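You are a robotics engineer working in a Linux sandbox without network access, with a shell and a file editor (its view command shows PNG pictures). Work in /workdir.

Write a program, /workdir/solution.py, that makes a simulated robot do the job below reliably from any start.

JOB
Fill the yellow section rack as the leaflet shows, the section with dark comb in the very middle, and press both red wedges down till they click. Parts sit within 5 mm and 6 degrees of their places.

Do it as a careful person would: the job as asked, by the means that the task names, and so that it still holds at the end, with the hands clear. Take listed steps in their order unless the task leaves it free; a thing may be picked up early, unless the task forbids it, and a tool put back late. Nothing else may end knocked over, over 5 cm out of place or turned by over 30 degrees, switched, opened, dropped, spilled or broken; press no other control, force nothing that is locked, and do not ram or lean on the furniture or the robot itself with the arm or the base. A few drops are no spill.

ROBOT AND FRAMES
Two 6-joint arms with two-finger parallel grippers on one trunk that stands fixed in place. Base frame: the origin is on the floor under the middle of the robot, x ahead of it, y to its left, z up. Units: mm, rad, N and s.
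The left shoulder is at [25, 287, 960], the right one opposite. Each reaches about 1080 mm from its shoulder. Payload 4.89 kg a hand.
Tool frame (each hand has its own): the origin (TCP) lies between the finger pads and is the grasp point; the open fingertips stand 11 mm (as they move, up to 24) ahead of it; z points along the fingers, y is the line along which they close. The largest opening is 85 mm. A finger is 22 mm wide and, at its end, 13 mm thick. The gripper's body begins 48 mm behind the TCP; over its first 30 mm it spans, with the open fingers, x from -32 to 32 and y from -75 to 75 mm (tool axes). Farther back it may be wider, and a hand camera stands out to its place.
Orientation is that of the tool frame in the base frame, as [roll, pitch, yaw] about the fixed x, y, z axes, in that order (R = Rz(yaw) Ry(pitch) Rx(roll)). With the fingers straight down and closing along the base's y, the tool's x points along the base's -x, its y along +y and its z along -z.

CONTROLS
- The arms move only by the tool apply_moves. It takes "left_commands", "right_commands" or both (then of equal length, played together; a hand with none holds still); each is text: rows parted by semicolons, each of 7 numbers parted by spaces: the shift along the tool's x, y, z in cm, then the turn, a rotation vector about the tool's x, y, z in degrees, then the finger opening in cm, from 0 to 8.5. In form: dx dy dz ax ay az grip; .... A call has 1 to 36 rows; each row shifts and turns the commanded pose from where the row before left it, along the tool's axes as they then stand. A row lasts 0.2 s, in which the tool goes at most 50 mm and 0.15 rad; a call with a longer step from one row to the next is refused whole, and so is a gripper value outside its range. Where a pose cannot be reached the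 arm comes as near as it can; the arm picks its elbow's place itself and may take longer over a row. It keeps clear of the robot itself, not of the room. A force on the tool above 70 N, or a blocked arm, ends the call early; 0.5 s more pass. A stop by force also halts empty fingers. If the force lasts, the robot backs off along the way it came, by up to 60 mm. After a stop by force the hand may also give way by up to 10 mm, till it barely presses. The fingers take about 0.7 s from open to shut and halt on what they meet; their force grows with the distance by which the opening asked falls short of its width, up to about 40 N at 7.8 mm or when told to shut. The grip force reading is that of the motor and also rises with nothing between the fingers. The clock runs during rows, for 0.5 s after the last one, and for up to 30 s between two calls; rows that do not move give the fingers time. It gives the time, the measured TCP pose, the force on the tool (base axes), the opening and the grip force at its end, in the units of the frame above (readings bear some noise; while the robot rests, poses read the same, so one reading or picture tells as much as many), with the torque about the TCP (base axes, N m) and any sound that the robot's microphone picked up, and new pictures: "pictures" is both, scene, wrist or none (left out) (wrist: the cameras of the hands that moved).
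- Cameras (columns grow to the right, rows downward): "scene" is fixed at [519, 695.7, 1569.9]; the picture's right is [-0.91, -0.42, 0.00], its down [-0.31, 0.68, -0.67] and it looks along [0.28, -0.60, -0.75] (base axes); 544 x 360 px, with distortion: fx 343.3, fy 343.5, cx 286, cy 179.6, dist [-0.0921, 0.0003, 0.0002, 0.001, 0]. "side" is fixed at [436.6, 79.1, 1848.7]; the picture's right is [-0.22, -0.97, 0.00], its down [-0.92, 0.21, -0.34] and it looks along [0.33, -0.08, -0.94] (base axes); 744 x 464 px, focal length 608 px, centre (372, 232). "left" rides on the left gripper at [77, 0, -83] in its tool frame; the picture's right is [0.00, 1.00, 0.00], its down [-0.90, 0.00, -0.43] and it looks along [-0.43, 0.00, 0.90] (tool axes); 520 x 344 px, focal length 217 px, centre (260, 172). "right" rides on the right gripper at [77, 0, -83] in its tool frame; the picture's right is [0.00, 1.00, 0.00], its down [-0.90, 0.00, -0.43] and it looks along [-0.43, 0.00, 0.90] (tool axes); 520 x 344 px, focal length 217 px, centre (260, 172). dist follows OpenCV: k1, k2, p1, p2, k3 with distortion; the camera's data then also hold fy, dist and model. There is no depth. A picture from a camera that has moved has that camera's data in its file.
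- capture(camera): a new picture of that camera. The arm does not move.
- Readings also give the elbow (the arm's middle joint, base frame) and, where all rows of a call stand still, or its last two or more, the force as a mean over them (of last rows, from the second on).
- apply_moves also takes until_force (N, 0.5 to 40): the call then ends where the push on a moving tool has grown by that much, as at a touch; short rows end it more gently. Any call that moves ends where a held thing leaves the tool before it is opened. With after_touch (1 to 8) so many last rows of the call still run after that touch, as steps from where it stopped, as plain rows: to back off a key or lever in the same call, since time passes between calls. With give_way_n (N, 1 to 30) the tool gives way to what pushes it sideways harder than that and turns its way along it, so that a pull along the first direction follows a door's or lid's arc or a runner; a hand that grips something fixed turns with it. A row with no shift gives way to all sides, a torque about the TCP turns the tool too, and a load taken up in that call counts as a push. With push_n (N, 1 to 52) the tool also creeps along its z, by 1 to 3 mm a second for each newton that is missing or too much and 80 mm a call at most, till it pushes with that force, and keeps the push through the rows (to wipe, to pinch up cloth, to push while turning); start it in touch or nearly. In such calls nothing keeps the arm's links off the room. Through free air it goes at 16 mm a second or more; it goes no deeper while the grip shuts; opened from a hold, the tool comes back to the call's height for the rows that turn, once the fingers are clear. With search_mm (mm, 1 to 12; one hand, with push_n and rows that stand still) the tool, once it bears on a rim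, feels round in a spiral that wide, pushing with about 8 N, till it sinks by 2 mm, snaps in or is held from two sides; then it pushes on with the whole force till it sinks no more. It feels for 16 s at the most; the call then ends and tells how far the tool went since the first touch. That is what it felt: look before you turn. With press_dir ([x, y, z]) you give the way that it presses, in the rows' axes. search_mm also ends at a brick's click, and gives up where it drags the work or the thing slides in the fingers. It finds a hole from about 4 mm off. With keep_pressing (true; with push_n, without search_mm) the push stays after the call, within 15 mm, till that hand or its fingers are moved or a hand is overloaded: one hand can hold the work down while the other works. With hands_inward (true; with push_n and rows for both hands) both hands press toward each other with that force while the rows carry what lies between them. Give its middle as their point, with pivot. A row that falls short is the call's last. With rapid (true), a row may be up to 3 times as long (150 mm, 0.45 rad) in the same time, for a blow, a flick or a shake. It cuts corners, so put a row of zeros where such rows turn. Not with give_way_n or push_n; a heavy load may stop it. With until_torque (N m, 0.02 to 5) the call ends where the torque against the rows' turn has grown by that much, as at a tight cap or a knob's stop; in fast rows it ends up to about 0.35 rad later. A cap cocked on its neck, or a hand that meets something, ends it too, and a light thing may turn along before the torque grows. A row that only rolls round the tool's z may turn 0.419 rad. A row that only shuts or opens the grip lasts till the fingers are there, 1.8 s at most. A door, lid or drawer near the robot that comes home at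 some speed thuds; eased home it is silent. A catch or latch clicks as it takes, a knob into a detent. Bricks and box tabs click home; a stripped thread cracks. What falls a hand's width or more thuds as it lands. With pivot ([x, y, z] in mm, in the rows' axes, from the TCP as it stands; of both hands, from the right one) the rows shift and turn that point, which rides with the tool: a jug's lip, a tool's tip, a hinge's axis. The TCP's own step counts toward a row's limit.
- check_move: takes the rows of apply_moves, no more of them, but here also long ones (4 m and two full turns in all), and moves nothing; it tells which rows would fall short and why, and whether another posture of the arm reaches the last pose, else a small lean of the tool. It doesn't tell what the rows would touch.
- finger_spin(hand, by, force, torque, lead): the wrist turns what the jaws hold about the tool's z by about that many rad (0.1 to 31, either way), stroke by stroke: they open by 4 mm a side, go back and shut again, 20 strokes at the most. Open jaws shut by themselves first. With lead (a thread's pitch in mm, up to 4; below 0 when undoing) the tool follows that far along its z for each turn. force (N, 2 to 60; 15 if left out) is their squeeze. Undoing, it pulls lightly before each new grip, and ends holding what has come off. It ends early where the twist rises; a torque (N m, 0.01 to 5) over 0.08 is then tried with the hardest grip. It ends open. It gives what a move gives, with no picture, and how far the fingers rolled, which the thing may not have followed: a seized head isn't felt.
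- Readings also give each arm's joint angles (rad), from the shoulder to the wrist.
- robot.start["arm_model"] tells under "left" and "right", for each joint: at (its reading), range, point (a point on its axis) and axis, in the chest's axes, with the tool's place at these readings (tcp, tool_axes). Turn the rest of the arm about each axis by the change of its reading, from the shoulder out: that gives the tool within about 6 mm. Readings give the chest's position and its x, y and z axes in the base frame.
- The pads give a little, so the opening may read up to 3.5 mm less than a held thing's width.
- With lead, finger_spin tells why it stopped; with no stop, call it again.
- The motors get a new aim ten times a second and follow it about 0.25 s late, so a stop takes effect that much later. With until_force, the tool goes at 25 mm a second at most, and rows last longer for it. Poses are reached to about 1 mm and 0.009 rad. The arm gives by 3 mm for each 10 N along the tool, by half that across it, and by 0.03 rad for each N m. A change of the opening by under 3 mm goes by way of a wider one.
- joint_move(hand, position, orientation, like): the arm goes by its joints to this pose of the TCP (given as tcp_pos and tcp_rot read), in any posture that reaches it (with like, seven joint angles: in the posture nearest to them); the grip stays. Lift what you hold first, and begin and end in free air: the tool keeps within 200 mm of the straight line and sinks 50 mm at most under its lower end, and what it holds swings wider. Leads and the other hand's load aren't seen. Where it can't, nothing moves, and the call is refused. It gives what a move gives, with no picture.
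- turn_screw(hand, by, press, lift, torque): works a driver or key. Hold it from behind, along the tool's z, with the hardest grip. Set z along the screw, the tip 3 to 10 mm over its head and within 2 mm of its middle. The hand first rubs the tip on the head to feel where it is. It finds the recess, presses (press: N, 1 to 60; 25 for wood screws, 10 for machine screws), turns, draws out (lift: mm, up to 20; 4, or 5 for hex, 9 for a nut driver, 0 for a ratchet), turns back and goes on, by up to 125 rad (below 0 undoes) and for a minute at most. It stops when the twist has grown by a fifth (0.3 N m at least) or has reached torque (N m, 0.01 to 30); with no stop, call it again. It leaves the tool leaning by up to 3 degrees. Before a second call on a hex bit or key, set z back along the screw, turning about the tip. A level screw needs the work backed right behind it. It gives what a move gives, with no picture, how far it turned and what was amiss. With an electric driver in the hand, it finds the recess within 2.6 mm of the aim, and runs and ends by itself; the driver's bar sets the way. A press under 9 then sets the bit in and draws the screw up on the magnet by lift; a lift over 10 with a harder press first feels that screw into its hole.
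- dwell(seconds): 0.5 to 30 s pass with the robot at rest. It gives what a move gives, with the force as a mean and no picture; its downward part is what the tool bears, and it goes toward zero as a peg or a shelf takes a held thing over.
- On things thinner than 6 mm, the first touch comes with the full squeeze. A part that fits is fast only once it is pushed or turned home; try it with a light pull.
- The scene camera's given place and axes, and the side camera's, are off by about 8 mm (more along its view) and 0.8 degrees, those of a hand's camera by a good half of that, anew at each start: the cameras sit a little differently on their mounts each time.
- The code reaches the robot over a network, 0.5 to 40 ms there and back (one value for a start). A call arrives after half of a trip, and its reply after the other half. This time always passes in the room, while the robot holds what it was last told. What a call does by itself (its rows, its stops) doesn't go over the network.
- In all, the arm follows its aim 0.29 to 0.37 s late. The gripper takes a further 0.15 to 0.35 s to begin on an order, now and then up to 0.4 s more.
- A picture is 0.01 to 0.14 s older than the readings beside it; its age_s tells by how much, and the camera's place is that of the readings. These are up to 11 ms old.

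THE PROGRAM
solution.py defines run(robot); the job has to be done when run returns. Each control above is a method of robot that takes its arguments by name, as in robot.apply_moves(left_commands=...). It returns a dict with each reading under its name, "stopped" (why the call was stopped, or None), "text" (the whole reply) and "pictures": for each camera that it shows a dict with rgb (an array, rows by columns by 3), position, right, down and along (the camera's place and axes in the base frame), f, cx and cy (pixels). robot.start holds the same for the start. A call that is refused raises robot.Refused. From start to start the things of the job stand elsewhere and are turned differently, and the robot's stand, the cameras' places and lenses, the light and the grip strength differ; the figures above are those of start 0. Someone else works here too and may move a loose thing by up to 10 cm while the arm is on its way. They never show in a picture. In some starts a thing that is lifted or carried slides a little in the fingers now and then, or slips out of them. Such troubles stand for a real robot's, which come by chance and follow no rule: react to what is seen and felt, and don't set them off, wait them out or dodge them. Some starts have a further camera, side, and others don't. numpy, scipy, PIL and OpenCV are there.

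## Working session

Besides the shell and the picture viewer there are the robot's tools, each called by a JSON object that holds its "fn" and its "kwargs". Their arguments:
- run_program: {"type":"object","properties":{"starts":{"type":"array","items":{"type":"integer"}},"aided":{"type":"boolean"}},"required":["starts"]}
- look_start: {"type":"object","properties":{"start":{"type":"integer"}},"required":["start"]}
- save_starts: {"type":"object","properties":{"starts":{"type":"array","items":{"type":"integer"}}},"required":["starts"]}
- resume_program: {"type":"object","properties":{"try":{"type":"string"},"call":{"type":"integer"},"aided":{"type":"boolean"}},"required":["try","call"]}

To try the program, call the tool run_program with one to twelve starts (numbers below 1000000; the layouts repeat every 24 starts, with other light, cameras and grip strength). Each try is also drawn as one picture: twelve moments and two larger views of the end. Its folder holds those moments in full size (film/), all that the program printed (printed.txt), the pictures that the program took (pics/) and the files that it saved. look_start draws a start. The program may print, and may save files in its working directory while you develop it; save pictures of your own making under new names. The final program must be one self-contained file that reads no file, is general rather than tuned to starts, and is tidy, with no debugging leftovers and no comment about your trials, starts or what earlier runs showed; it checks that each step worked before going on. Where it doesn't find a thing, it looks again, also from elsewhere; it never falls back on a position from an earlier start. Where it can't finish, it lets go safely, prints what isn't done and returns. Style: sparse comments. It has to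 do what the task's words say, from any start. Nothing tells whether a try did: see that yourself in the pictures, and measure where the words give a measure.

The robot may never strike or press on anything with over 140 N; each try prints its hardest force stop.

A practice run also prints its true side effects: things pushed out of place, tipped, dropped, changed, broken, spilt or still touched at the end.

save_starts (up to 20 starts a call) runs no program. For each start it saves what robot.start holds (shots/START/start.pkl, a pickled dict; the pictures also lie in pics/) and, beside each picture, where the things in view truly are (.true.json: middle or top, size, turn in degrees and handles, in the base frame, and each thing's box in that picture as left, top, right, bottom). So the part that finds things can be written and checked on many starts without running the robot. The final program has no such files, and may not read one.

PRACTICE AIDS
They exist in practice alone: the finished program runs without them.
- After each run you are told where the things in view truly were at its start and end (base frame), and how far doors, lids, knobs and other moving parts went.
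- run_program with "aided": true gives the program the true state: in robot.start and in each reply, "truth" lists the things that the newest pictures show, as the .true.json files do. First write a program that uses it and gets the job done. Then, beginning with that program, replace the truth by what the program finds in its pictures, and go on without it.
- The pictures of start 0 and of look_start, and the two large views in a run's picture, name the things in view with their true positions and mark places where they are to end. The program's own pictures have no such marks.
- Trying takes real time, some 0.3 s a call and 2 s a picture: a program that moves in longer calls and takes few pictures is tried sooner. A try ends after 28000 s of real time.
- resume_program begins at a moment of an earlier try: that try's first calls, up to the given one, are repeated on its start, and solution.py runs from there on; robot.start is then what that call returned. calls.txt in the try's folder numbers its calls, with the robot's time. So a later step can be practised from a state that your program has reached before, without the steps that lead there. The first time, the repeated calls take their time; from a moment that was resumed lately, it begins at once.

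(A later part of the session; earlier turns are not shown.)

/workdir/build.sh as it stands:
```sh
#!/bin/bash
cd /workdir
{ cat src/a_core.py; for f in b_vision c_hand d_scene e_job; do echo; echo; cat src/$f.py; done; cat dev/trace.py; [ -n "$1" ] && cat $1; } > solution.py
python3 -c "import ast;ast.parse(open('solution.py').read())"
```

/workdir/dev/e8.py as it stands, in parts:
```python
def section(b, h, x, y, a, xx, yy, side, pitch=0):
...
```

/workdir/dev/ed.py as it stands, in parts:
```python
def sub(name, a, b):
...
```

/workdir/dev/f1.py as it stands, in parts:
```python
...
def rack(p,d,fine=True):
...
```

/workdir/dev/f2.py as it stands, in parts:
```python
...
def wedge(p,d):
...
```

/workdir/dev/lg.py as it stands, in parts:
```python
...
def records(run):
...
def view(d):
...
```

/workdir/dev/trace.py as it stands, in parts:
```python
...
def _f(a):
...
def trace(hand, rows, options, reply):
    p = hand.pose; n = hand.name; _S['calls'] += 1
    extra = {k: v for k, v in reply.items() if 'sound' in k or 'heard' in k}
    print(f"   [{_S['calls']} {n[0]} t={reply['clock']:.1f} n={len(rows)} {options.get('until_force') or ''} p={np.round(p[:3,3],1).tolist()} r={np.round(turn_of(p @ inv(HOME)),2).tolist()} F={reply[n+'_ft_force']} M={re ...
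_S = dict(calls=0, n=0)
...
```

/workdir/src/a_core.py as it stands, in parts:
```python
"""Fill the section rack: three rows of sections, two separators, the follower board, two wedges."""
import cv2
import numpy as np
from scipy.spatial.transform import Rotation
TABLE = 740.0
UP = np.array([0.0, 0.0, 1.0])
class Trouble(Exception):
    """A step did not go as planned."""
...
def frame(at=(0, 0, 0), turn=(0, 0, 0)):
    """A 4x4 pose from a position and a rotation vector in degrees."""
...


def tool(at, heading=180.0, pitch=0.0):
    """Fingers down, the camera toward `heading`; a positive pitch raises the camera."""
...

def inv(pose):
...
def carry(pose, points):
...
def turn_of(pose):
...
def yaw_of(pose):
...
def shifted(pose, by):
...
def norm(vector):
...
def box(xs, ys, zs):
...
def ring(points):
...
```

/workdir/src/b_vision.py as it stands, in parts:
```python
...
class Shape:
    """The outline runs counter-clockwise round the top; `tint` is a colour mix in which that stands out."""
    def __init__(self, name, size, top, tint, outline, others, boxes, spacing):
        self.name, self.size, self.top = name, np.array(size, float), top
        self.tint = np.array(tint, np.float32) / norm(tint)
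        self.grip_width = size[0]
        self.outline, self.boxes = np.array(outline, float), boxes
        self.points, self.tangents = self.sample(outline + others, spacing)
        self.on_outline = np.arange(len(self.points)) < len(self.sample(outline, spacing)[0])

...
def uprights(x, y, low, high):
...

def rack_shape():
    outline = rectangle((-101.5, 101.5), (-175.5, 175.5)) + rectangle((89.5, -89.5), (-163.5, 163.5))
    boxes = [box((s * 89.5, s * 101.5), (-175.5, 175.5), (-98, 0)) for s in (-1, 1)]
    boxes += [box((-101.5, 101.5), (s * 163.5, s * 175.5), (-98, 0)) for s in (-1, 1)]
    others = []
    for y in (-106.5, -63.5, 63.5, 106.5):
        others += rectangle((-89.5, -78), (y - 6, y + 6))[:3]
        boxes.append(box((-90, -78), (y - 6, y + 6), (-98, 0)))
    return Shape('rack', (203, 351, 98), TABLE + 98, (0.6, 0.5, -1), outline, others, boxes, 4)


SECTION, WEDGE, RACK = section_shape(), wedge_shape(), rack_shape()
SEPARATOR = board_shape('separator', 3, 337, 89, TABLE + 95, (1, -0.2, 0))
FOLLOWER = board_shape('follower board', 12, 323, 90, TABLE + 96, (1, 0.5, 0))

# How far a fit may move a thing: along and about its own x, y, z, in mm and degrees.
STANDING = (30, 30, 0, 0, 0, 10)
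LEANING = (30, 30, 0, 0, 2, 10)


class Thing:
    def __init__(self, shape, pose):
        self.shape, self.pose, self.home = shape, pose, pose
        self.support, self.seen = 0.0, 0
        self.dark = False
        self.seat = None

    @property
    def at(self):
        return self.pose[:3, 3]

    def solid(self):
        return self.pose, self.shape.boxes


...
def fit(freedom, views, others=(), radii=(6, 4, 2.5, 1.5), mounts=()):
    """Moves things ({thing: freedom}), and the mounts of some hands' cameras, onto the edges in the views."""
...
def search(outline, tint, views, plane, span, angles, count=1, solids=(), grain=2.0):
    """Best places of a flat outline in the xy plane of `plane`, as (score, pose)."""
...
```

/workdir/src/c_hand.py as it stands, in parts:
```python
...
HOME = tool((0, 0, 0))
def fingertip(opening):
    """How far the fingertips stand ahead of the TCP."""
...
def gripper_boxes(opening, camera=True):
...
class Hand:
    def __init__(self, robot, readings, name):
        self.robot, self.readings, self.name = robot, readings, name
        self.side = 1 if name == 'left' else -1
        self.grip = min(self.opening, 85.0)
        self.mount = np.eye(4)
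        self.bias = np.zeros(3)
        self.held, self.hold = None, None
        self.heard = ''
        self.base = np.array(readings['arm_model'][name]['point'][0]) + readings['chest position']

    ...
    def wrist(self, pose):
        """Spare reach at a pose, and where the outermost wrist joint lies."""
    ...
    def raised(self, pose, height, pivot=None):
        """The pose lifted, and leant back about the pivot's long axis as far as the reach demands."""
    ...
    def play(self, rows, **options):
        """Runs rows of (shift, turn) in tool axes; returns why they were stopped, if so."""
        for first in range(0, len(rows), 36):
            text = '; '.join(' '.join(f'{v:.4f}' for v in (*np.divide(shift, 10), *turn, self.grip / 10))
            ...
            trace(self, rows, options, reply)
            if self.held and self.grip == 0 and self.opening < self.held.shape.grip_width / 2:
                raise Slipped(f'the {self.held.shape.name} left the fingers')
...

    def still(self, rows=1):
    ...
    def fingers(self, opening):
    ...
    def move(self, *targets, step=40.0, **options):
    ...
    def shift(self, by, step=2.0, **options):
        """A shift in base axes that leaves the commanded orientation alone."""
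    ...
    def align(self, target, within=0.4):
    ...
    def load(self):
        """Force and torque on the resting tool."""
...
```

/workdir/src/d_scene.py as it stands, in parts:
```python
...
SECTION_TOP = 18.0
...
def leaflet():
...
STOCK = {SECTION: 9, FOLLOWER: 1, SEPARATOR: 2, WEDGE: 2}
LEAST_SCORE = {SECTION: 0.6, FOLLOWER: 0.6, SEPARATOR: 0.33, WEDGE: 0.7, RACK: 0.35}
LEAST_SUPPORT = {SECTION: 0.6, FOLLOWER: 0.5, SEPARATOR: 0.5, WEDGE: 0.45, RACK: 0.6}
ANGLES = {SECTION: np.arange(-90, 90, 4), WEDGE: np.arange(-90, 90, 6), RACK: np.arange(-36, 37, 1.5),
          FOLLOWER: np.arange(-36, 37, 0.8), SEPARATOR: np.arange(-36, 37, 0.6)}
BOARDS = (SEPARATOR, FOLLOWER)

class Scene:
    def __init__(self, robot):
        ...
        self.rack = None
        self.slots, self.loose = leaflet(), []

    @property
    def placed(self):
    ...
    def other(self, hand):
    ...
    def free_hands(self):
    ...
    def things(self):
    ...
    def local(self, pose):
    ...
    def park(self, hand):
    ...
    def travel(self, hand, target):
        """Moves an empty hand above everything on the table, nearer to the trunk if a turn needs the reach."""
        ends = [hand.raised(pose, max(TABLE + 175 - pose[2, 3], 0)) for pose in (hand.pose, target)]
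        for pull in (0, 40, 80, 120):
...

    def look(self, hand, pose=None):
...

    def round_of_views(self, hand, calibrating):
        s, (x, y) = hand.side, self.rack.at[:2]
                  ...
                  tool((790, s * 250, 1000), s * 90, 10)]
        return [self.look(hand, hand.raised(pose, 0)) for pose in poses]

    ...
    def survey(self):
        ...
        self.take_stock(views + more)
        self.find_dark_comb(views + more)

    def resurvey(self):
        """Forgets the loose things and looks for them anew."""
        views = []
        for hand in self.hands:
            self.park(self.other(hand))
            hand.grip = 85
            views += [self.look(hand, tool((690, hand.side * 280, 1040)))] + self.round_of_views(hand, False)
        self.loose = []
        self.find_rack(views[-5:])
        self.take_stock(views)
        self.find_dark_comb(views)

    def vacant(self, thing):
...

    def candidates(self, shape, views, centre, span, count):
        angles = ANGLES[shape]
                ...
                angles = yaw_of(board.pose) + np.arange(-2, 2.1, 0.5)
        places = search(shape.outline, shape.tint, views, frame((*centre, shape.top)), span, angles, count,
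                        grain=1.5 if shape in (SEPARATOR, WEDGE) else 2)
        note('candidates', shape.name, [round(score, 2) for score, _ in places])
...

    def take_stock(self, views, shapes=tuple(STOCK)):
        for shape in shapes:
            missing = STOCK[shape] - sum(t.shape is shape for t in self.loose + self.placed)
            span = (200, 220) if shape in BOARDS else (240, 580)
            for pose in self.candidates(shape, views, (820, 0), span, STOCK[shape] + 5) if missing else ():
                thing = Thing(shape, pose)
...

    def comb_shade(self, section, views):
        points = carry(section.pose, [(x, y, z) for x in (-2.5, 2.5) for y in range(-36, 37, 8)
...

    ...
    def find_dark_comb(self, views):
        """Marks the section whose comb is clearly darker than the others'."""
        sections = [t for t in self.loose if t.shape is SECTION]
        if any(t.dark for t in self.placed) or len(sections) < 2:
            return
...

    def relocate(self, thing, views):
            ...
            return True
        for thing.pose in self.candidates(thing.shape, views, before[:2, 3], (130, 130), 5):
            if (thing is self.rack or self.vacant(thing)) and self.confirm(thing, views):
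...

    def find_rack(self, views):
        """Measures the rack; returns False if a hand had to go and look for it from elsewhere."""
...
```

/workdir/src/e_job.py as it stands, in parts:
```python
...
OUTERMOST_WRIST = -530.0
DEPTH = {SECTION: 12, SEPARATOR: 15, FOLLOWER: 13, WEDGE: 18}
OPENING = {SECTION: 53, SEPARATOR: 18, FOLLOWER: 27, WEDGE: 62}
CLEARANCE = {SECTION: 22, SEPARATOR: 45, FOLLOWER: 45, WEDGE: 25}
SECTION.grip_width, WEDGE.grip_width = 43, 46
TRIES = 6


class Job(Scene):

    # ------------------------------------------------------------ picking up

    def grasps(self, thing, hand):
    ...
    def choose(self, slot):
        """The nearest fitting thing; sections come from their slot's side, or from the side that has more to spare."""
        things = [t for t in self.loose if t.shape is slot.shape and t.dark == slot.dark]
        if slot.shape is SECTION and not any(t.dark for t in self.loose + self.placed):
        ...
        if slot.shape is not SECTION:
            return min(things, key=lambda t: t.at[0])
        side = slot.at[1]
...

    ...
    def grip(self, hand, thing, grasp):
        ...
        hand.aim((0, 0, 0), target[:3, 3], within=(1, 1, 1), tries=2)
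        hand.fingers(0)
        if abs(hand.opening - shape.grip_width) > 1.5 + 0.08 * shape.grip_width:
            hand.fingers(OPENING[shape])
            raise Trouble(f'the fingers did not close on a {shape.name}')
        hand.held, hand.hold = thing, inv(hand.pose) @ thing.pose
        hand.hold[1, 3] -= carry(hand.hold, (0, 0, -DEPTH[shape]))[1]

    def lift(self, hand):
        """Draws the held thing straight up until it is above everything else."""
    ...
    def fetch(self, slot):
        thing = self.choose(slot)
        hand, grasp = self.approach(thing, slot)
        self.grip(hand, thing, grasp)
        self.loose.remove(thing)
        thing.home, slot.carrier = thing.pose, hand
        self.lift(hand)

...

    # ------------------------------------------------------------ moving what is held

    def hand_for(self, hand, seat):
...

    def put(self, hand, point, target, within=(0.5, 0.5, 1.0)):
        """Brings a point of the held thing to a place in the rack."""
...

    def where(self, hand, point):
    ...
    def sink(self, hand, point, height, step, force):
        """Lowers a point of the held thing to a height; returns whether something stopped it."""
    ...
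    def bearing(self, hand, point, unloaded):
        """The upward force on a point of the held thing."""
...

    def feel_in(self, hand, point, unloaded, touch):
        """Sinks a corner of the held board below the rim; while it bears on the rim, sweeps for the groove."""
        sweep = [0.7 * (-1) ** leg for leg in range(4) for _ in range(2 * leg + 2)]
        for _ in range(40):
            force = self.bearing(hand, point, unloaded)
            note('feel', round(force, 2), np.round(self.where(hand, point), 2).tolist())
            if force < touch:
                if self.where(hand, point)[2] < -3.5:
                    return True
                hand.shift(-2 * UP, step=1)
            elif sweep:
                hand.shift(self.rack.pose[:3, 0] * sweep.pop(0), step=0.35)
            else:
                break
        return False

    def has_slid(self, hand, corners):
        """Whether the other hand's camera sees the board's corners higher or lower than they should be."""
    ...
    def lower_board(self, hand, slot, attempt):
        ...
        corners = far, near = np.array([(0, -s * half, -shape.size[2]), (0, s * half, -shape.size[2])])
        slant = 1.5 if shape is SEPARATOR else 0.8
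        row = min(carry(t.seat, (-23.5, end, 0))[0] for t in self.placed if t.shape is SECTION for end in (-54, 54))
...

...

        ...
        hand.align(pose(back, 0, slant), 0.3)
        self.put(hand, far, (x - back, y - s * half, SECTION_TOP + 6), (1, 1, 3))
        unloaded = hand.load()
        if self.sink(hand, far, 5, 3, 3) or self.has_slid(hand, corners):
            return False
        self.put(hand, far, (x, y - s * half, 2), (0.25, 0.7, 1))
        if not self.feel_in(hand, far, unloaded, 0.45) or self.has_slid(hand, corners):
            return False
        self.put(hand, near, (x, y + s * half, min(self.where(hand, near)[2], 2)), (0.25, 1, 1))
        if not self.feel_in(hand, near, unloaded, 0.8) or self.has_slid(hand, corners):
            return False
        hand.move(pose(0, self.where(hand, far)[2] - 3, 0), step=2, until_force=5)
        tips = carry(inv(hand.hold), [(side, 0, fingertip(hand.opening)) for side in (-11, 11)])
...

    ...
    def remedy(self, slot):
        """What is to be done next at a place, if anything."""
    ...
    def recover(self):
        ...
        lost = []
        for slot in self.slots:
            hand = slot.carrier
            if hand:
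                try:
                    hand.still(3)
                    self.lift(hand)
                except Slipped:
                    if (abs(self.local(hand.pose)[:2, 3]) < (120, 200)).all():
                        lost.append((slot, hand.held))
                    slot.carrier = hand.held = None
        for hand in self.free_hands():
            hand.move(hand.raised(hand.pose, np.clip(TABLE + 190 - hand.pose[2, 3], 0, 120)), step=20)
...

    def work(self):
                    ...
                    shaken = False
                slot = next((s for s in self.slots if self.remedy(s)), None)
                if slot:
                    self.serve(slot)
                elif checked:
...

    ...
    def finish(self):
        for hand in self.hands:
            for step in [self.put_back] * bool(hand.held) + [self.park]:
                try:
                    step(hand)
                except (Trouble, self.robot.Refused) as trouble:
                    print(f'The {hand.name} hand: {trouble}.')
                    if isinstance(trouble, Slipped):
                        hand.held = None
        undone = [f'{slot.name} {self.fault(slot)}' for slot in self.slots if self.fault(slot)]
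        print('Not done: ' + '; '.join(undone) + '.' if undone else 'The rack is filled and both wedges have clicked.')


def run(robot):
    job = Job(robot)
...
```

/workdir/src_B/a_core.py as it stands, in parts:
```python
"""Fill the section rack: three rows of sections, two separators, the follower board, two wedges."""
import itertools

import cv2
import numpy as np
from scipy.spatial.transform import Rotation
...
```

View /workdir/v/a.png

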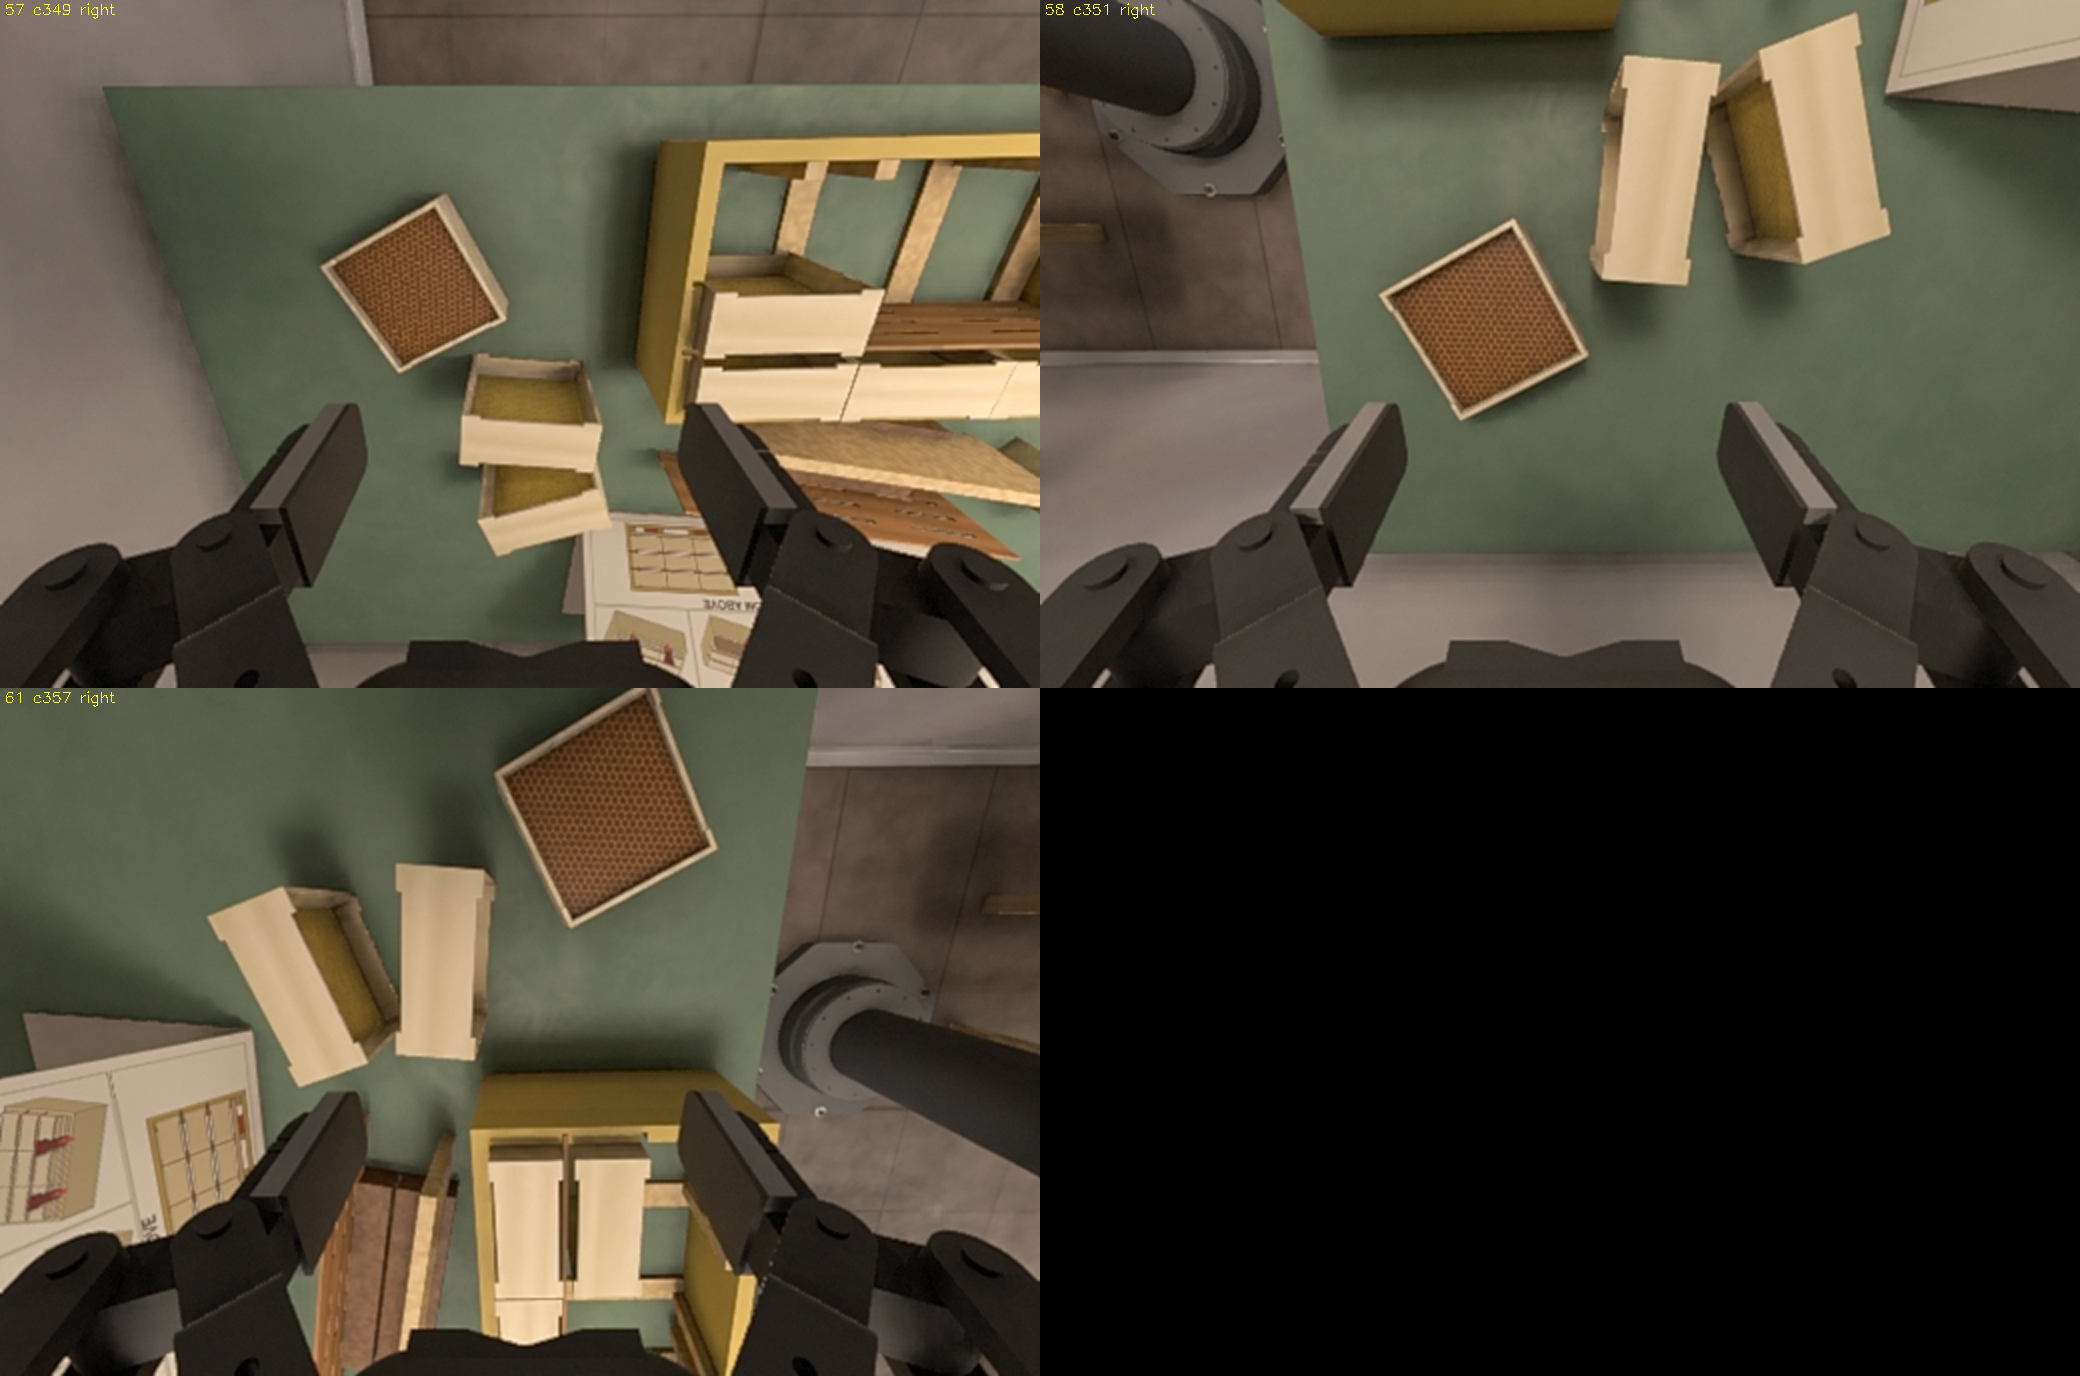

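```bash
cd /workdir; rm -rf src_C; cp -r src src_C; cat dev/ed.py; cat dev/lg.py | head -60; python3 - <<'E'
import json,glob,numpy as np
rows=[]
for s in range(24):
    f=glob.glob(f'/workdir/shots/{s}/**/*scene*.true.json',recursive=True)
    if not f: continue
    d=json.load(open(f[0]))
    if s==0: print(str(d)[:900])
    break
E
```

```text
def sub(name, a, b):
    path='/workdir/src/'+{'a':'a_core','b':'b_vision','c':'c_hand','d':'d_scene','e':'e_job'}[name]+'.py'
    s=open(path).read(); assert s.count(a)==1,(path,a,s.count(a)); open(path,'w').write(s.replace(a,b))
import sys,glob,pickle,time
for f in ('a_core','b_vision','c_hand'): exec(open(f'/workdir/src/{f}.py').read())
SH={s.name:s for s in (SECTION,WEDGE,RACK,SEPARATOR,FOLLOWER)}
class FH:
    def __init__(s,n,d): s.name=n; s.__dict__.update(d)
def records(run):
    out=[]
    with open(f'/workdir/runs/{run}/log.pkl','rb') as f:
        while True:
            try: out.append(pickle.load(f))
            except EOFError: return out
def view(d):
    H={n:FH(n,d['hands'][n]) for n in d['hands']}
    p=dict(d['pic']); p['rgb']=cv2.imdecode(d['jpg'],1)
    v=View(p,H[d['hand']],list(H.values())); v.H=H; v.rgb=p['rgb']
    T=[]
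    for t in d['things']:
        x=Thing(SH[t['name']],t['pose']); x.dark=t['dark']; x.seat=t['seat']; x.kind=t['kind']; T.append(x)
    return v,T
def render(v,things,crop=None,z=2,only=None,pts=None):
    a=cv2.resize(np.ascontiguousarray(v.rgb[...,::-1]),None,fx=z,fy=z,interpolation=cv2.INTER_CUBIC)
    so=[t.solid() for t in things]
    L=[]
    for t in (things if only is None else only):
        P=carry(t.pose,t.shape.points); L.append(P[v.shows(P,so)])
    if pts is not None: L.append(np.array(pts))
    for P in L:
        for u in v.project(P)[0] if len(P) else (): cv2.circle(a,tuple(np.round(((u+.5)*z-.5)*8).astype(int)),7,(255,255,0),-1,cv2.LINE_AA,3)
    if crop: a=a[int(crop[1]*z):int(crop[3]*z),int(crop[0]*z):int(crop[2]*z)]
    return a
def grid(ims,cols,out='/workdir/v/a.png'):
    h=max(i.shape[0] for i in ims); w=max(i.shape[1] for i in ims)
    ims=[np.pad(i,((0,h-i.shape[0]),(0,w-i.shape[1]),(0,0))) for i in ims]
    while len(ims)%cols: ims.append(ims[0]*0)
    cv2.imwrite(out,np.vstack([np.hstack(ims[i:i+cols]) for i in range(0,len(ims),cols)]))
{'time_s': 0.0, 'things': [{'name': 'section rack', 'centre': [709.0, 12.0, 789.0], 'size': [351.0, 203.0, 98.0], 'yaw': -91.0, 'tilt': 0, 'foot_top_z': [740.0, 838.0], 'box': [265, 127, 374, 248]}, {'name': 'new section', 'centre': [660.0, 281.0, 794.0], 'size': [108.0, 47.0, 108.0], 'yaw': -77.0, 'tilt': 0, 'foot_top_z': [740.0, 848.0], 'box': [289, 228, 317, 290]}, {'name': 'new section', 'centre': [765.0, 263.0, 794.0], 'size': [108.0, 47.0, 108.0], 'yaw': -89.0, 'tilt': 0, 'foot_top_z': [740.0, 848.0], 'box': [250, 208, 285, 268]}, {'name': 'new section', 'centre': [834.0, 327.0, 794.0], 'size': [108.0, 47.0, 108.0], 'yaw': -88.0, 'tilt': 0, 'foot_top_z': [740.0, 848.0], 'box': [211, 218, 252, 278]}, {'name':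 'new section', 'centre': [913.0, 256.0, 794.0], 'size': [108.0, 47.0, 108.0], 'yaw': -105.0, 'tilt': 0, 'foot_top_z': [740.0, 848.0], 'box': [197, 189, 243, 245]}, {'name': 'ba
```

```bash
cd /workdir/dev; python3 - <<'E'
from ed import sub
sub('b', '''def board_shape(''', '''def flat_section_shape():
    """A section that lies on its face, with its notched bars across x."""
    outline = []
    for side, way in ((54, 1), (51, -1)):
        half = [(side, y, z) for y, z in ((-side, 0), (-40, 0), (-40, -2.8), (40, -2.8), (40, 0), (side, 0))]
        outline += ring((half + [(-x, -y, z) for x, y, z in half])[::way])
    others = uprights(54, 54, -47, 0) + [((-54, y, -47), (54, y, -47)) for y in (-54, 54)]
    boxes = [box((-54, 54), (-54, 54), (-44, -2.8))] + [box((-54, 54), (s * 51, s * 54), (-47, 0)) for s in (-1, 1)]
    return Shape('fallen section', (108, 108, 47), TABLE + 47, (1, 0.7, 0.7), outline, others, boxes, 3)


def board_shape(''')
sub('b', '''SEPARATOR = board_shape''', '''FLAT_SECTION = flat_section_shape()
SEPARATOR = board_shape''')
sub('b', '''LEANING = (30, 30, 0, 0, 2, 10)
''', '''LEANING = (30, 30, 0, 0, 2, 10)
FALLEN = (30, 30, 3, 2, 2, 10)
''')
E
sed -i 's/SH={s.name:s for s in (SECTION,WEDGE,RACK,SEPARATOR,FOLLOWER)}/SH={s.name:s for s in list(globals().values()) if isinstance(s,Shape)}/' lg.py
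cat > g1.py <<'E'
from lg import *
def note(*a): pass
import lg; lg.note=note
for run,ids in (('017_start3',range(56,67)),('017_start8',range(63,74))):
    R=records(run)
    V=[view(R[i-1]) for i in ids]
    views=[v for v,_ in V]; T=V[0][1]
    print(run,[(i,R[i-1]['hand'][0]) for i in ids])
    for grain in (1.5,2):
        t=time.time()
        P=search(FLAT_SECTION.outline,FLAT_SECTION.tint,views,frame((820,0,FLAT_SECTION.top)),(240,580),np.arange(-45,45,3),4,grain=grain)
        print(grain,[(round(s,2),np.round(p[:2,3]).tolist(),round(yaw_of(p))) for s,p in P],time.time()-t)
    for k in (0,90):
        th=Thing(FLAT_SECTION,P[0][1]@frame(turn=(0,0,k)))
        fit({th:STANDING},views,T,(4,2.5,1.5)); print(k,round(th.support,3),th.seen,np.round(th.at,1),np.round(turn_of(th.pose),1))
        fit({th:FALLEN},views,T,(2.5,1.5)); print(k,round(th.support,3),th.seen,np.round(th.at,1),np.round(turn_of(th.pose),1))
E
python3 g1.py
```

```text
017_start3 [(56, 'l'), (57, 'r'), (58, 'r'), (59, 'r'), (60, 'r'), (61, 'r'), (62, 'r'), (63, 'l'), (64, 'r'), (65, 'l'), (66, 'r')]
1.5 [(0.85, [737.0, -365.0], 27), (0.33, [722.0, -372.0], 27), (0.32, [755.0, -354.0], 27), (0.31, [830.0, -318.0], 27)] 3.1773524284362793
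2 [(0.82, [736.0, -364.0], 27), (0.3, [756.0, -354.0], 27), (0.29, [722.0, -372.0], 27), (0.29, [830.0, -318.0], 27)] 1.784806728363037
0 0.89 870 [ 736.2 -365.3  787. ] [ 0.  -0.  27.8]
0 0.884 871 [ 736.1 -365.3  787.4] [ 0.3 -0.4 27.8]
90 0.712 943 [ 736.4 -365.   787. ] [ -0.   -0.  117.8]
90 0.748 944 [ 736.2 -365.2  785.6] [ -0.5  -0.6 117.8]
017_start8 [(63, 'r'), (64, 'l'), (65, 'l'), (66, 'l'), (67, 'l'), (68, 'l'), (69, 'l'), (70, 'l'), (71, 'l'), (72, 'l'), (73, 'r')]
1.5 [(0.53, [872.0, 337.0], 3), (0.27, [596.0, -219.0], 0), (0.26, [896.0, 339.0], 3), (0.24, [956.0, -60.0], -3)] 3.18220591545105
2 [(0.48, [872.0, 338.0], 3), (0.24, [596.0, -332.0], 0), (0.23, [1060.0, -84.0], -3), (0.22, [894.0, 340.0], 3)] 1.654627799987793
0 0.724 1360 [873.2 337.1 787. ] [-0.  0.  4.]
0 0.743 1367 [873.1 337.  787.6] [-0.  -0.2  4. ]
90 0.606 1494 [872.9 337.2 787. ] [-0.  -0.  94.1]
90 0.609 1467 [872.7 337.1 788.6] [-1.8 -2.4 94. ]
```

```bash
cd /workdir/dev; python3 - <<'E'
from ed import sub
# shapes
sub('b', "        self.grip_width = size[0]\n", "        self.grip_width, self.kind = size[0], self\n")
sub('b', '''def rack_shape():''', '''def flat_wedge_shape():
    """A wedge that lies on its face, with its head toward x."""
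    half = [(-48, -11.3, -3.2), (-26, -14.8, 0), (23.5, -14.8, 0), (23.5, -23, 0), (48, -23, 0)]
    outline = ring(half + [(x, -y, z) for x, y, z in half[::-1]])
    others = [((*a[:2], -11 - a[2]), (*b[:2], -11 - b[2])) for a, b in outline]
    boxes = [box((23.5, 48), (-23, 23), (-11, 0)), box((-26, 24), (-14.8, 14.8), (-11, 0)),
             box((-48, -25), (-11.3, 11.3), (-7.8, -3.2))]
    return Shape('fallen wedge', (96, 46, 11), TABLE + 11, WEDGE.tint, outline, others, boxes, 2)


def rack_shape():''')
sub('b', '''FLAT_SECTION = flat_section_shape()
''', '')
sub('b', '''(1, 0.5, 0))

''', '''(1, 0.5, 0))
FLAT_SECTION, FLAT_WEDGE = flat_section_shape(), flat_wedge_shape()
FLAT_SECTION.kind, FLAT_WEDGE.kind = SECTION, WEDGE
SECTION.grip_width, FLAT_SECTION.grip_width, WEDGE.grip_width, FLAT_WEDGE.grip_width = 43, 3, 46, 46

''')
sub('b', '''    def solid(self):
''', '''    @property
    def fallen(self):
        return self.shape.kind is not self.shape

    def solid(self):
''')
# hand
sub('c', "        self.held, self.hold = None, None\n", "        self.held, self.hold, self.gripped = None, None, 0.0\n")
sub('c', "if self.held and self.grip == 0 and self.opening < self.held.shape.grip_width / 2:", "if self.held and self.opening < (self.grip + self.gripped) / 2:")
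# scene
sub('d', '''LEAST_SCORE = {SECTION: 0.6, FOLLOWER: 0.6, SEPARATOR: 0.33, WEDGE: 0.7, RACK: 0.35}
LEAST_SUPPORT = {SECTION: 0.6, FOLLOWER: 0.5, SEPARATOR: 0.5, WEDGE: 0.45, RACK: 0.6}
ANGLES = {SECTION: np.arange(-90, 90, 4), WEDGE: np.arange(-90, 90, 6), RACK: np.arange(-36, 37, 1.5),
          FOLLOWER: np.arange(-36, 37, 0.8), SEPARATOR: np.arange(-36, 37, 0.6)}
''', '''LEAST_SCORE = {SECTION: 0.6, FOLLOWER: 0.6, SEPARATOR: 0.33, WEDGE: 0.7, RACK: 0.35,
               FLAT_SECTION: 0.33, FLAT_WEDGE: 0.5}
LEAST_SUPPORT = {SECTION: 0.6, FOLLOWER: 0.5, SEPARATOR: 0.5, WEDGE: 0.45, RACK: 0.6,
                 FLAT_SECTION: 0.55, FLAT_WEDGE: 0.5}
ANGLES = {SECTION: np.arange(-90, 90, 4), WEDGE: np.arange(-90, 90, 6), RACK: np.arange(-36, 37, 1.5),
          FOLLOWER: np.arange(-36, 37, 0.8), SEPARATOR: np.arange(-36, 37, 0.6),
          FLAT_SECTION: np.arange(-45, 45, 3), FLAT_WEDGE: np.arange(-180, 180, 5)}
''')
sub('d', "        self.slots, self.loose = leaflet(), []\n", "        self.slots, self.loose = leaflet(), []\n        self.stands, self.surveys = [], 0\n")
sub('d', '''        self.find_dark_comb(views + more)
''', '''        self.find_dark_comb(views + more)
        self.stands = [t.at for t in self.loose if t.shape is SECTION]
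''')
sub('d', '''        views = []
        for hand in self.hands:
            self.park(self.other(hand))
            hand.grip = 85
            views += [self.look(hand, tool((690, hand.side * 280, 1040)))] + self.round_of_views(hand, False)
        self.loose = []
        self.find_rack(views[-5:])
        self.take_stock(views)
        self.find_dark_comb(views)
''', '''        views, aside = [], (0, 60, -60)[self.surveys % 3]
        self.surveys += 1
        for hand in self.hands:
            self.park(self.other(hand))
            hand.grip = 85
            views.append(self.look(hand, tool((690 - aside / 2, hand.side * (280 + aside), 1040))))
            views += self.round_of_views(hand, False, aside)
        self.loose = []
        self.find_rack(views[-5:])
        self.take_stock(views)
        self.find_fallen(views)
        self.find_dark_comb(views)
''')
sub('d', "    def round_of_views(self, hand, calibrating):", "    def round_of_views(self, hand, calibrating, aside=0):")
sub('d', "return [self.look(hand, hand.raised(pose, 0)) for pose in poses]", "return [self.look(hand, hand.raised(shifted(pose, (-abs(aside), s * aside / 2, 0)), 0)) for pose in poses]")
sub('d', '''    def candidates(self, shape, views, centre, span, count):''', '''    def candidates(self, shape, views, centre, span, count):''')
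sub('d', "frame((*centre, shape.top)), span", "frame(centre), span")
sub('d', "grain=1.5 if shape in (SEPARATOR, WEDGE) else 2)", "grain=2 if shape in (SECTION, FOLLOWER, RACK) else 1.5)")
sub('d', "self.candidates(thing.shape, views, before[:2, 3], (130, 130), 5)", "self.candidates(thing.shape, views, before[:3, 3], (130, 130), 5)")
sub('d', '''    def take_stock(self, views, shapes=tuple(STOCK)):
        for shape in shapes:
            missing = STOCK[shape] - sum(t.shape is shape for t in self.loose + self.placed)
''', '''    def missing(self, kind):
        return STOCK[kind] - sum(t.shape.kind is kind for t in self.loose + self.placed)

    def take_stock(self, views, shapes=tuple(STOCK)):
        for shape in shapes:
            missing = self.missing(shape)
''')
sub('d', "self.candidates(shape, views, (820, 0), span", "self.candidates(shape, views, (820, 0, shape.top), span")
sub('d', '''    def comb_shade(self''', '''    def confirm_fallen(self, thing, views):
        turns = [frame(turn=(0, 0, 90))] * (thing.shape is FLAT_SECTION)
        results = []
        for thing.pose in [thing.pose @ turn for turn in [np.eye(4)] + turns]:
            fit({thing: STANDING}, views, self.things(), (4, 2.5))
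            fit({thing: FALLEN}, views, self.things(), (2.5, 1.5))
            results.append((thing.support, thing.pose))
        thing.support, thing.pose = max(results, key=lambda result: result[0])
        note('fallen', [round(r[0], 2) for r in results], thing)
        return thing.support > LEAST_SUPPORT[thing.shape]

    def find_fallen(self, views):
        """Looks for missing things that lie on the table or on top of the rack's sections."""
        levels = [((820, 0, TABLE), (260, 600)), (self.rack.at + SECTION_TOP * UP, (130, 200))]
        for shape in (FLAT_SECTION, FLAT_WEDGE):
            for level, span in levels if self.missing(shape.kind) else ():
                for pose in self.candidates(shape, views, level + shape.size[2] * UP, span, 3):
                    thing = Thing(shape, pose)
                    known = any(t.shape.kind is shape.kind and norm(t.at - thing.at) < 50 for t in self.loose)
                    if self.missing(shape.kind) and not known and self.confirm_fallen(thing, views):
                        self.loose.append(thing)

    def comb_shade(self''')
sub('d', "if any(t.dark for t in self.placed) or len(sections) < 2:", "if any(t.dark or t.shape is FLAT_SECTION for t in self.placed + self.loose) or len(sections) < 2:")
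sub('d', "ends = [hand.raised(pose, max(TABLE + 175 - pose[2, 3], 0)) for pose in (hand.pose, target)]",
 "height = max([TABLE + 175] + [t.at[2] + 45 for t in self.loose])\n        ends = [hand.raised(pose, max(height - pose[2, 3], 0)) for pose in (hand.pose, target)]")
# job
sub('e', '''OPENING = {SECTION: 53, SEPARATOR: 18, FOLLOWER: 27, WEDGE: 62}
''', '''OPENING = {SECTION: 53, SEPARATOR: 18, FOLLOWER: 27, WEDGE: 62, FLAT_SECTION: 18, FLAT_WEDGE: 60}
GENTLE_GRIP = {SECTION: 39.5}
''')
sub('e', "SECTION.grip_width, WEDGE.grip_width = 43, 46\n", "")
sub('e', '''        hand.fingers(0)
        if abs(hand.opening - shape.grip_width) > 1.5 + 0.08 * shape.grip_width:
            hand.fingers(OPENING[shape])
            raise Trouble(f'the fingers did not close on a {shape.name}')
        hand.held, hand.hold = thing, inv(hand.pose) @ thing.pose
        hand.hold[1, 3] -= carry(hand.hold, (0, 0, -DEPTH[shape]))[1]
''', '''        self.close(hand, thing, (0, 0, -DEPTH[shape]))

    def close(self, hand, thing, point):
        """Closes the fingers on a thing, which brings a point of it midway between them."""
        shape = thing.shape
        hand.fingers(GENTLE_GRIP.get(shape, 0))
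        hand.still()
        if abs(hand.opening - shape.grip_width) > 1.5 + 0.08 * shape.grip_width or hand.opening < hand.grip + 1.5:
            hand.fingers(OPENING[shape])
            raise Trouble(f'the fingers did not close on a {shape.name}')
        hand.held, hand.hold, hand.gripped = thing, inv(hand.pose) @ thing.pose, hand.opening
        hand.hold[1, 3] -= carry(hand.hold, point)[1]
''')
sub('e', '''    # ------------------------------------------------------------ moving what is held
''', '''    # ------------------------------------------------------------ things that have fallen over

    def clashes(self, pose, boxes, thing):
        """How many edge points of the other things lie in or near some boxes on their way down to a pose."""
        points = np.vstack([carry(t.pose, t.shape.points) for t in self.things() if t is not thing])
        points = carry(inv(pose), np.vstack([points - drop * UP for drop in (0, 25, 50)]))
        return sum(((points > low - 2) & (points < high + 2)).all(1).sum() for low, high in boxes)

    def effort(self, hand, pose, thing):
        spare, joint = hand.wrist(pose)
        roll = abs(turn_of(pose @ inv(HOME))[2])
        return (20 * max(15 - spare, 0) + 2 * max(OUTERMOST_WRIST - joint[1], 0) + 10 * max(roll - 135, 0)
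                + 0.1 * max(-hand.side * pose[1, 3], 0)
                + 30 * self.clashes(pose, gripper_boxes(OPENING[thing.shape]), thing))

    def pinch(self, hand, thing, grasp, point, leeway):
        """Looks closely at a fallen thing, takes hold of it and lifts it above everything else."""
        self.park(self.other(hand))
        hand.grip, before = 85, thing.pose
        views = [self.look(hand, hand.raised(thing.pose @ grasp, height)) for height in (130, 85)]
        fit({thing: FALLEN}, views, self.things(), (4, 2.5, 1.5))
        note('pinch', hand.name, thing, inv(before) @ thing.pose)
        if thing.support < LEAST_SUPPORT[thing.shape] or norm(thing.at - before[:3, 3]) > 12:
            raise Trouble(f'a {thing.shape.name} is not where it was')
        hand.grip, target = OPENING[thing.shape], thing.pose @ grasp
        above = shifted(target, 18 * UP)
        hand.move(above, step=12)
        hand.align(target)
        hand.aim((0, 0, 0), above[:3, 3], within=(0.8, 0.8, 3))
        if hand.shift(target[:3, 3] - hand.pose[:3, 3], step=1, until_force=3):
            if hand.pose[2, 3] > target[2, 3] + leeway:
                raise Trouble(f'the fingers met something beside a {thing.shape.name}')
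            hand.shift(0.7 * UP)
        self.close(hand, thing, point)
        self.loose.remove(thing)
        thing.home = thing.pose
        hand.move(hand.raised(hand.pose, 20), step=4)
        hand.move(hand.raised(hand.pose, max(RACK.top + 130 - hand.pose[2, 3], 40)), step=20)

    def stand_up(self, section):
        """Pinches a lying section's top bar from above, turns it upright and sets it down near the table's front."""
        upright, bar = frame((54, 0, -23.5), (0, 90, 0)), np.array([52.5, 0, -12])
        if self.mishap is not None and carry(inv(section.pose), self.mishap)[0] > 0:
            section.pose = section.pose @ frame(turn=(0, 0, 180))
        places = [frame((x, y + dy, SECTION.top), (0, 0, yaw)) for x, y, _ in self.stands if x < 780
                  for dy in (0, -20, 20) for yaw in (0, -20, 20)]
        room = [box((-48, 48), (-66, 66), (-108, 0))]
        places = [(p[0, 3] - 600 + abs(yaw_of(p)) + 30 * self.clashes(p, room, section), p) for p in places]
        plans = []
        for hand in self.free_hands():
            for heading in (90, 270):
                grasp = tool(bar, heading) @ frame((0, 0, -fingertip(3)))
                later, place = min(((cost + self.effort(hand, p @ inv(upright) @ grasp, section), p)
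                                    for cost, p in places), key=lambda option: option[0])
                for turn, along in itertools.product((0, 180), (0, -20, 20)):
                    pose, held = section.pose @ frame(turn=(0, 0, turn)), shifted(grasp, (0, along, 0))
                    plans.append((later + turn + abs(along) + self.effort(hand, pose @ held, section),
                                  hand, pose, held, place))
        cost, hand, section.pose, grasp, place = min(plans, key=lambda plan: plan[0])
        note('stand up', round(cost), section, grasp, place)
        self.pinch(hand, section, grasp, bar, 6)
        goal = place @ inv(upright) @ inv(hand.hold)
        over = shifted(tool(goal[:3, 3], yaw_of(place) + yaw_of(grasp)), 150 * UP)
        hand.move(over, step=25)
        hand.move(shifted(goal, 150 * UP), shifted(goal, 25 * UP), step=20)
        hand.shift(-32 * UP, step=2, until_force=3)
        hand.held = None
        hand.fingers(OPENING[FLAT_SECTION])
        back = hand.pose @ frame((0, 0, -35))
        hand.move(back, step=8)
        hand.move(shifted(back, 150 * UP), over, step=30)

    def fetch_fallen(self, slot, wedge):
        """Takes a lying wedge by its head, at a slant that leaves the hand clear of the rack once it is upright."""
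        upright, plans = frame((48, 0, -5.5), (0, 90, 0)), []
        for hand in self.free_hands():
            for lean, (heading, sign, turn) in itertools.product((45, 30, 15, 0), ((180, 1, 0), (0, -1, 180))):
                tip = (38 - 0.13 * lean, 0, 11 * np.sin(np.radians(lean)) - 10)
                grasp = tool(tip, heading, sign * lean) @ frame((0, 0, -fingertip(46)))
                stood = upright @ frame(turn=(0, 0, turn))
                over = self.rack.pose @ shifted(slot.seat, 115 * UP) @ inv(stood) @ grasp
                plans.append((45 - lean + turn / 9 + self.effort(hand, wedge.pose @ grasp, wedge)
                              + self.effort(hand, over, wedge), hand, grasp, stood))
        cost, hand, grasp, stood = min(plans, key=lambda plan: plan[0])
        note('fallen wedge', round(cost), wedge, grasp)
        self.pinch(hand, wedge, grasp, (36, 0, -5.5), 4)
        hand.held, hand.hold, slot.carrier = Thing(WEDGE, wedge.pose @ stood), hand.hold @ stood, hand
        turned = self.hand_for(hand, slot.seat)
        turned[:3, 3] = min(hand.pose[0, 3], 780), hand.pose[1, 3], RACK.top + 150
        hand.move(turned, step=25)

    # ------------------------------------------------------------ moving what is held
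''')
sub('a', "import cv2\n", "import itertools\n\nimport cv2\n")
sub('e', '''        things = [t for t in self.loose if t.shape is slot.shape and t.dark == slot.dark]''', '''        things = [t for t in self.loose if t.shape.kind is slot.shape and t.dark == slot.dark]''')
sub('e', "return min(things, key=lambda t: t.at[0])", "return min(things, key=lambda t: (not t.fallen, t.at[0]))")
sub('e', '''        thing = self.choose(slot)
''', '''        thing = self.choose(slot)
        if thing.fallen:
            self.fetch_fallen(slot, thing)
            return
''')
sub('e', '''class Job(Scene):

''', '''class Job(Scene):
    mishap = None

''')
sub('e', '''        for slot in self.slots:
            hand = slot.carrier
            if hand:
                try:
                    hand.still(3)
                    self.lift(hand)
                except Slipped:
                    if (abs(self.local(hand.pose)[:2, 3]) < (120, 200)).all():
                        lost.append((slot, hand.held))
                    slot.carrier = hand.held = None
''', '''        for hand in self.hands:
            slot = next((s for s in self.slots if s.carrier is hand), None)
            try:
                if hand.held:
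                    hand.still(3)
                    (self.lift if slot else self.put_back)(hand)
            except Slipped:
                self.mishap = hand.pose[:3, 3]
                if slot:
                    slot.carrier = None
                    lost += [(slot, hand.held)] * (abs(self.local(hand.pose)[:2, 3]) < (120, 200)).all()
                hand.held = None
''')
sub('e', '''                slot = next((s for s in self.slots if self.remedy(s)), None)
                if slot:
''', '''                lying = next((t for t in self.loose if t.shape is FLAT_SECTION), None)
                slot = next((s for s in self.slots if self.remedy(s)), None)
                if lying and slot and self.surveys < 12:
                    self.stand_up(lying)
                    self.resurvey()
                elif slot:
''')
# boards
sub('e', '''    def feel_in(self, hand, point, unloaded, touch):
        """Sinks a corner of the held board below the rim; while it bears on the rim, sweeps for the groove."""
        sweep = [0.7 * (-1) ** leg for leg in range(4) for _ in range(2 * leg + 2)]
        for _ in range(40):
            force = self.bearing(hand, point, unloaded)
            note('feel', round(force, 2), np.round(self.where(hand, point), 2).tolist())
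            if force < touch:
                if self.where(hand, point)[2] < -3.5:
                    return True
                hand.shift(-2 * UP, step=1)
            elif sweep:
                hand.shift(self.rack.pose[:3, 0] * sweep.pop(0), step=0.35)
            else:
                break
        return False
''', '''    def feel_in(self, hand, corner, x, unloaded, touch):
        """Sinks a corner of the held board below the rim; while it bears on the rim, sweeps for the groove."""
        sweep, aim, bore = [-1.5, 1.7, -2.5, 2.7, -3.5, 3.7], x, False
        for _ in range(45):
            force, at = self.bearing(hand, corner, unloaded), self.where(hand, corner)
            note('feel', round(force, 2), np.round(at, 2).tolist())
            if force > touch:
                if sweep and (at[0] - x) / sweep[0] > 0.85:
                    sweep.pop(0)
                if not sweep:
                    break
                aim = at[0] + np.sign(sweep[0])
            elif at[2] < -3.5:
                return True
            elif bore:
                aim = at[0]
            bore = force > touch
            hand.shift(self.rack.pose[:3, 0] * np.clip(aim - at[0], -0.8, 0.8) - 1.6 * UP * (not bore), step=0.6)
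        return False

    def lead_in(self, hand, corner, x, corners, unloaded, touch):
        """Feels a corner into its groove till the other hand's camera, too, sees it below the rim."""
        for _ in range(3):
            if not self.feel_in(hand, corner, x, unloaded, touch):
                break
            if not self.has_slid(hand, corners) or self.where(hand, corner)[2] < -2.5:
                return True
        return False
''')
sub('e', "slant = 1.5 if shape is SEPARATOR else 0.8", "slant, inboard = (2.0, 1.5) if shape is SEPARATOR else (0.8, 0)")
sub('e', '''        self.put(hand, far, (x - back, y - s * half, SECTION_TOP + 6), (1, 1, 3))
        unloaded = hand.load()
        if self.sink(hand, far, 5, 3, 3) or self.has_slid(hand, corners):
            return False
        self.put(hand, far, (x, y - s * half, 2), (0.25, 0.7, 1))
        if not self.feel_in(hand, far, unloaded, 0.45) or self.has_slid(hand, corners):
            return False
        self.put(hand, near, (x, y + s * half, min(self.where(hand, near)[2], 2)), (0.25, 1, 1))
        if not self.feel_in(hand, near, unloaded, 0.8) or self.has_slid(hand, corners):
            return False
''', '''        self.put(hand, far, (x - back, y - s * (half - inboard), SECTION_TOP + 6), (1, 1, 3))
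        unloaded = hand.load()
        if self.sink(hand, far, 4, 3, 3) or self.has_slid(hand, corners):
            return False
        self.put(hand, far, (x, y - s * (half - inboard), 2), (0.25, 0.7, 1))
        if not self.lead_in(hand, far, x, corners, unloaded, 0.45) or self.where(hand, near)[2] < -1:
            return False
        x = (x + self.where(hand, far)[0]) / 2
        self.put(hand, near, (x, y + s * (half - inboard / 3), max(self.where(hand, near)[2], 2)), (0.6, 0.5, 3))
        self.put(hand, near, (x, y + s * (half - inboard / 3), 2), (0.25, 0.6, 1))
        if not self.lead_in(hand, near, x, corners, unloaded, 0.8):
            return False
''')
E
sed -i 's/ w={hand.opening} / w={hand.opening} g={reply[n+"_grasp_force"]} /' trace.py; python3 --version; grep -n "g={" trace.py | cut -c1-80
```

```text
Python 3.13.15
10:    print(f"   [{_S['calls']} {n[0]} t={reply['clock']:.1f} n={len(rows)} {op
```

```bash
cd /workdir; cat > dev/x1.py <<'E'

def topple(job, t, sign):
    hand = job.hands[bool(t.at[1] < 0)]
    job.park(job.other(hand)); hand.grip = 0
    p = t.pose @ tool((-sign * 45, 0, 12), 90)
    job.travel(hand, shifted(p, 50 * UP)); hand.move(p, step=15)
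    hand.move(t.pose @ tool((sign * 15, 0, 12), 90), step=8)
    hand.move(shifted(hand.pose, 80 * UP))
    job.mishap = t.at

def run(robot):
    job = Job(robot)
    job.survey()
    try:
        dark = next(t for t in job.loose if t.dark)
        slot = job.slots[0]; slot.tries = 1
        # set the wedge down on the table in front of the left sections
        topple(job, dark, 1)
        job.resurvey()
        lying = next(t for t in job.loose if t.shape is FLAT_SECTION)
        job.stand_up(lying)
        job.resurvey()
        note('DARK', [(_f(t)) for t in job.loose if t.dark])
    except (Trouble, robot.Refused) as e:
        note('TROUBLE', e)
    note(' ' * 2500)
E
./build.sh dev/x1.py
```

```text
(no output)
```

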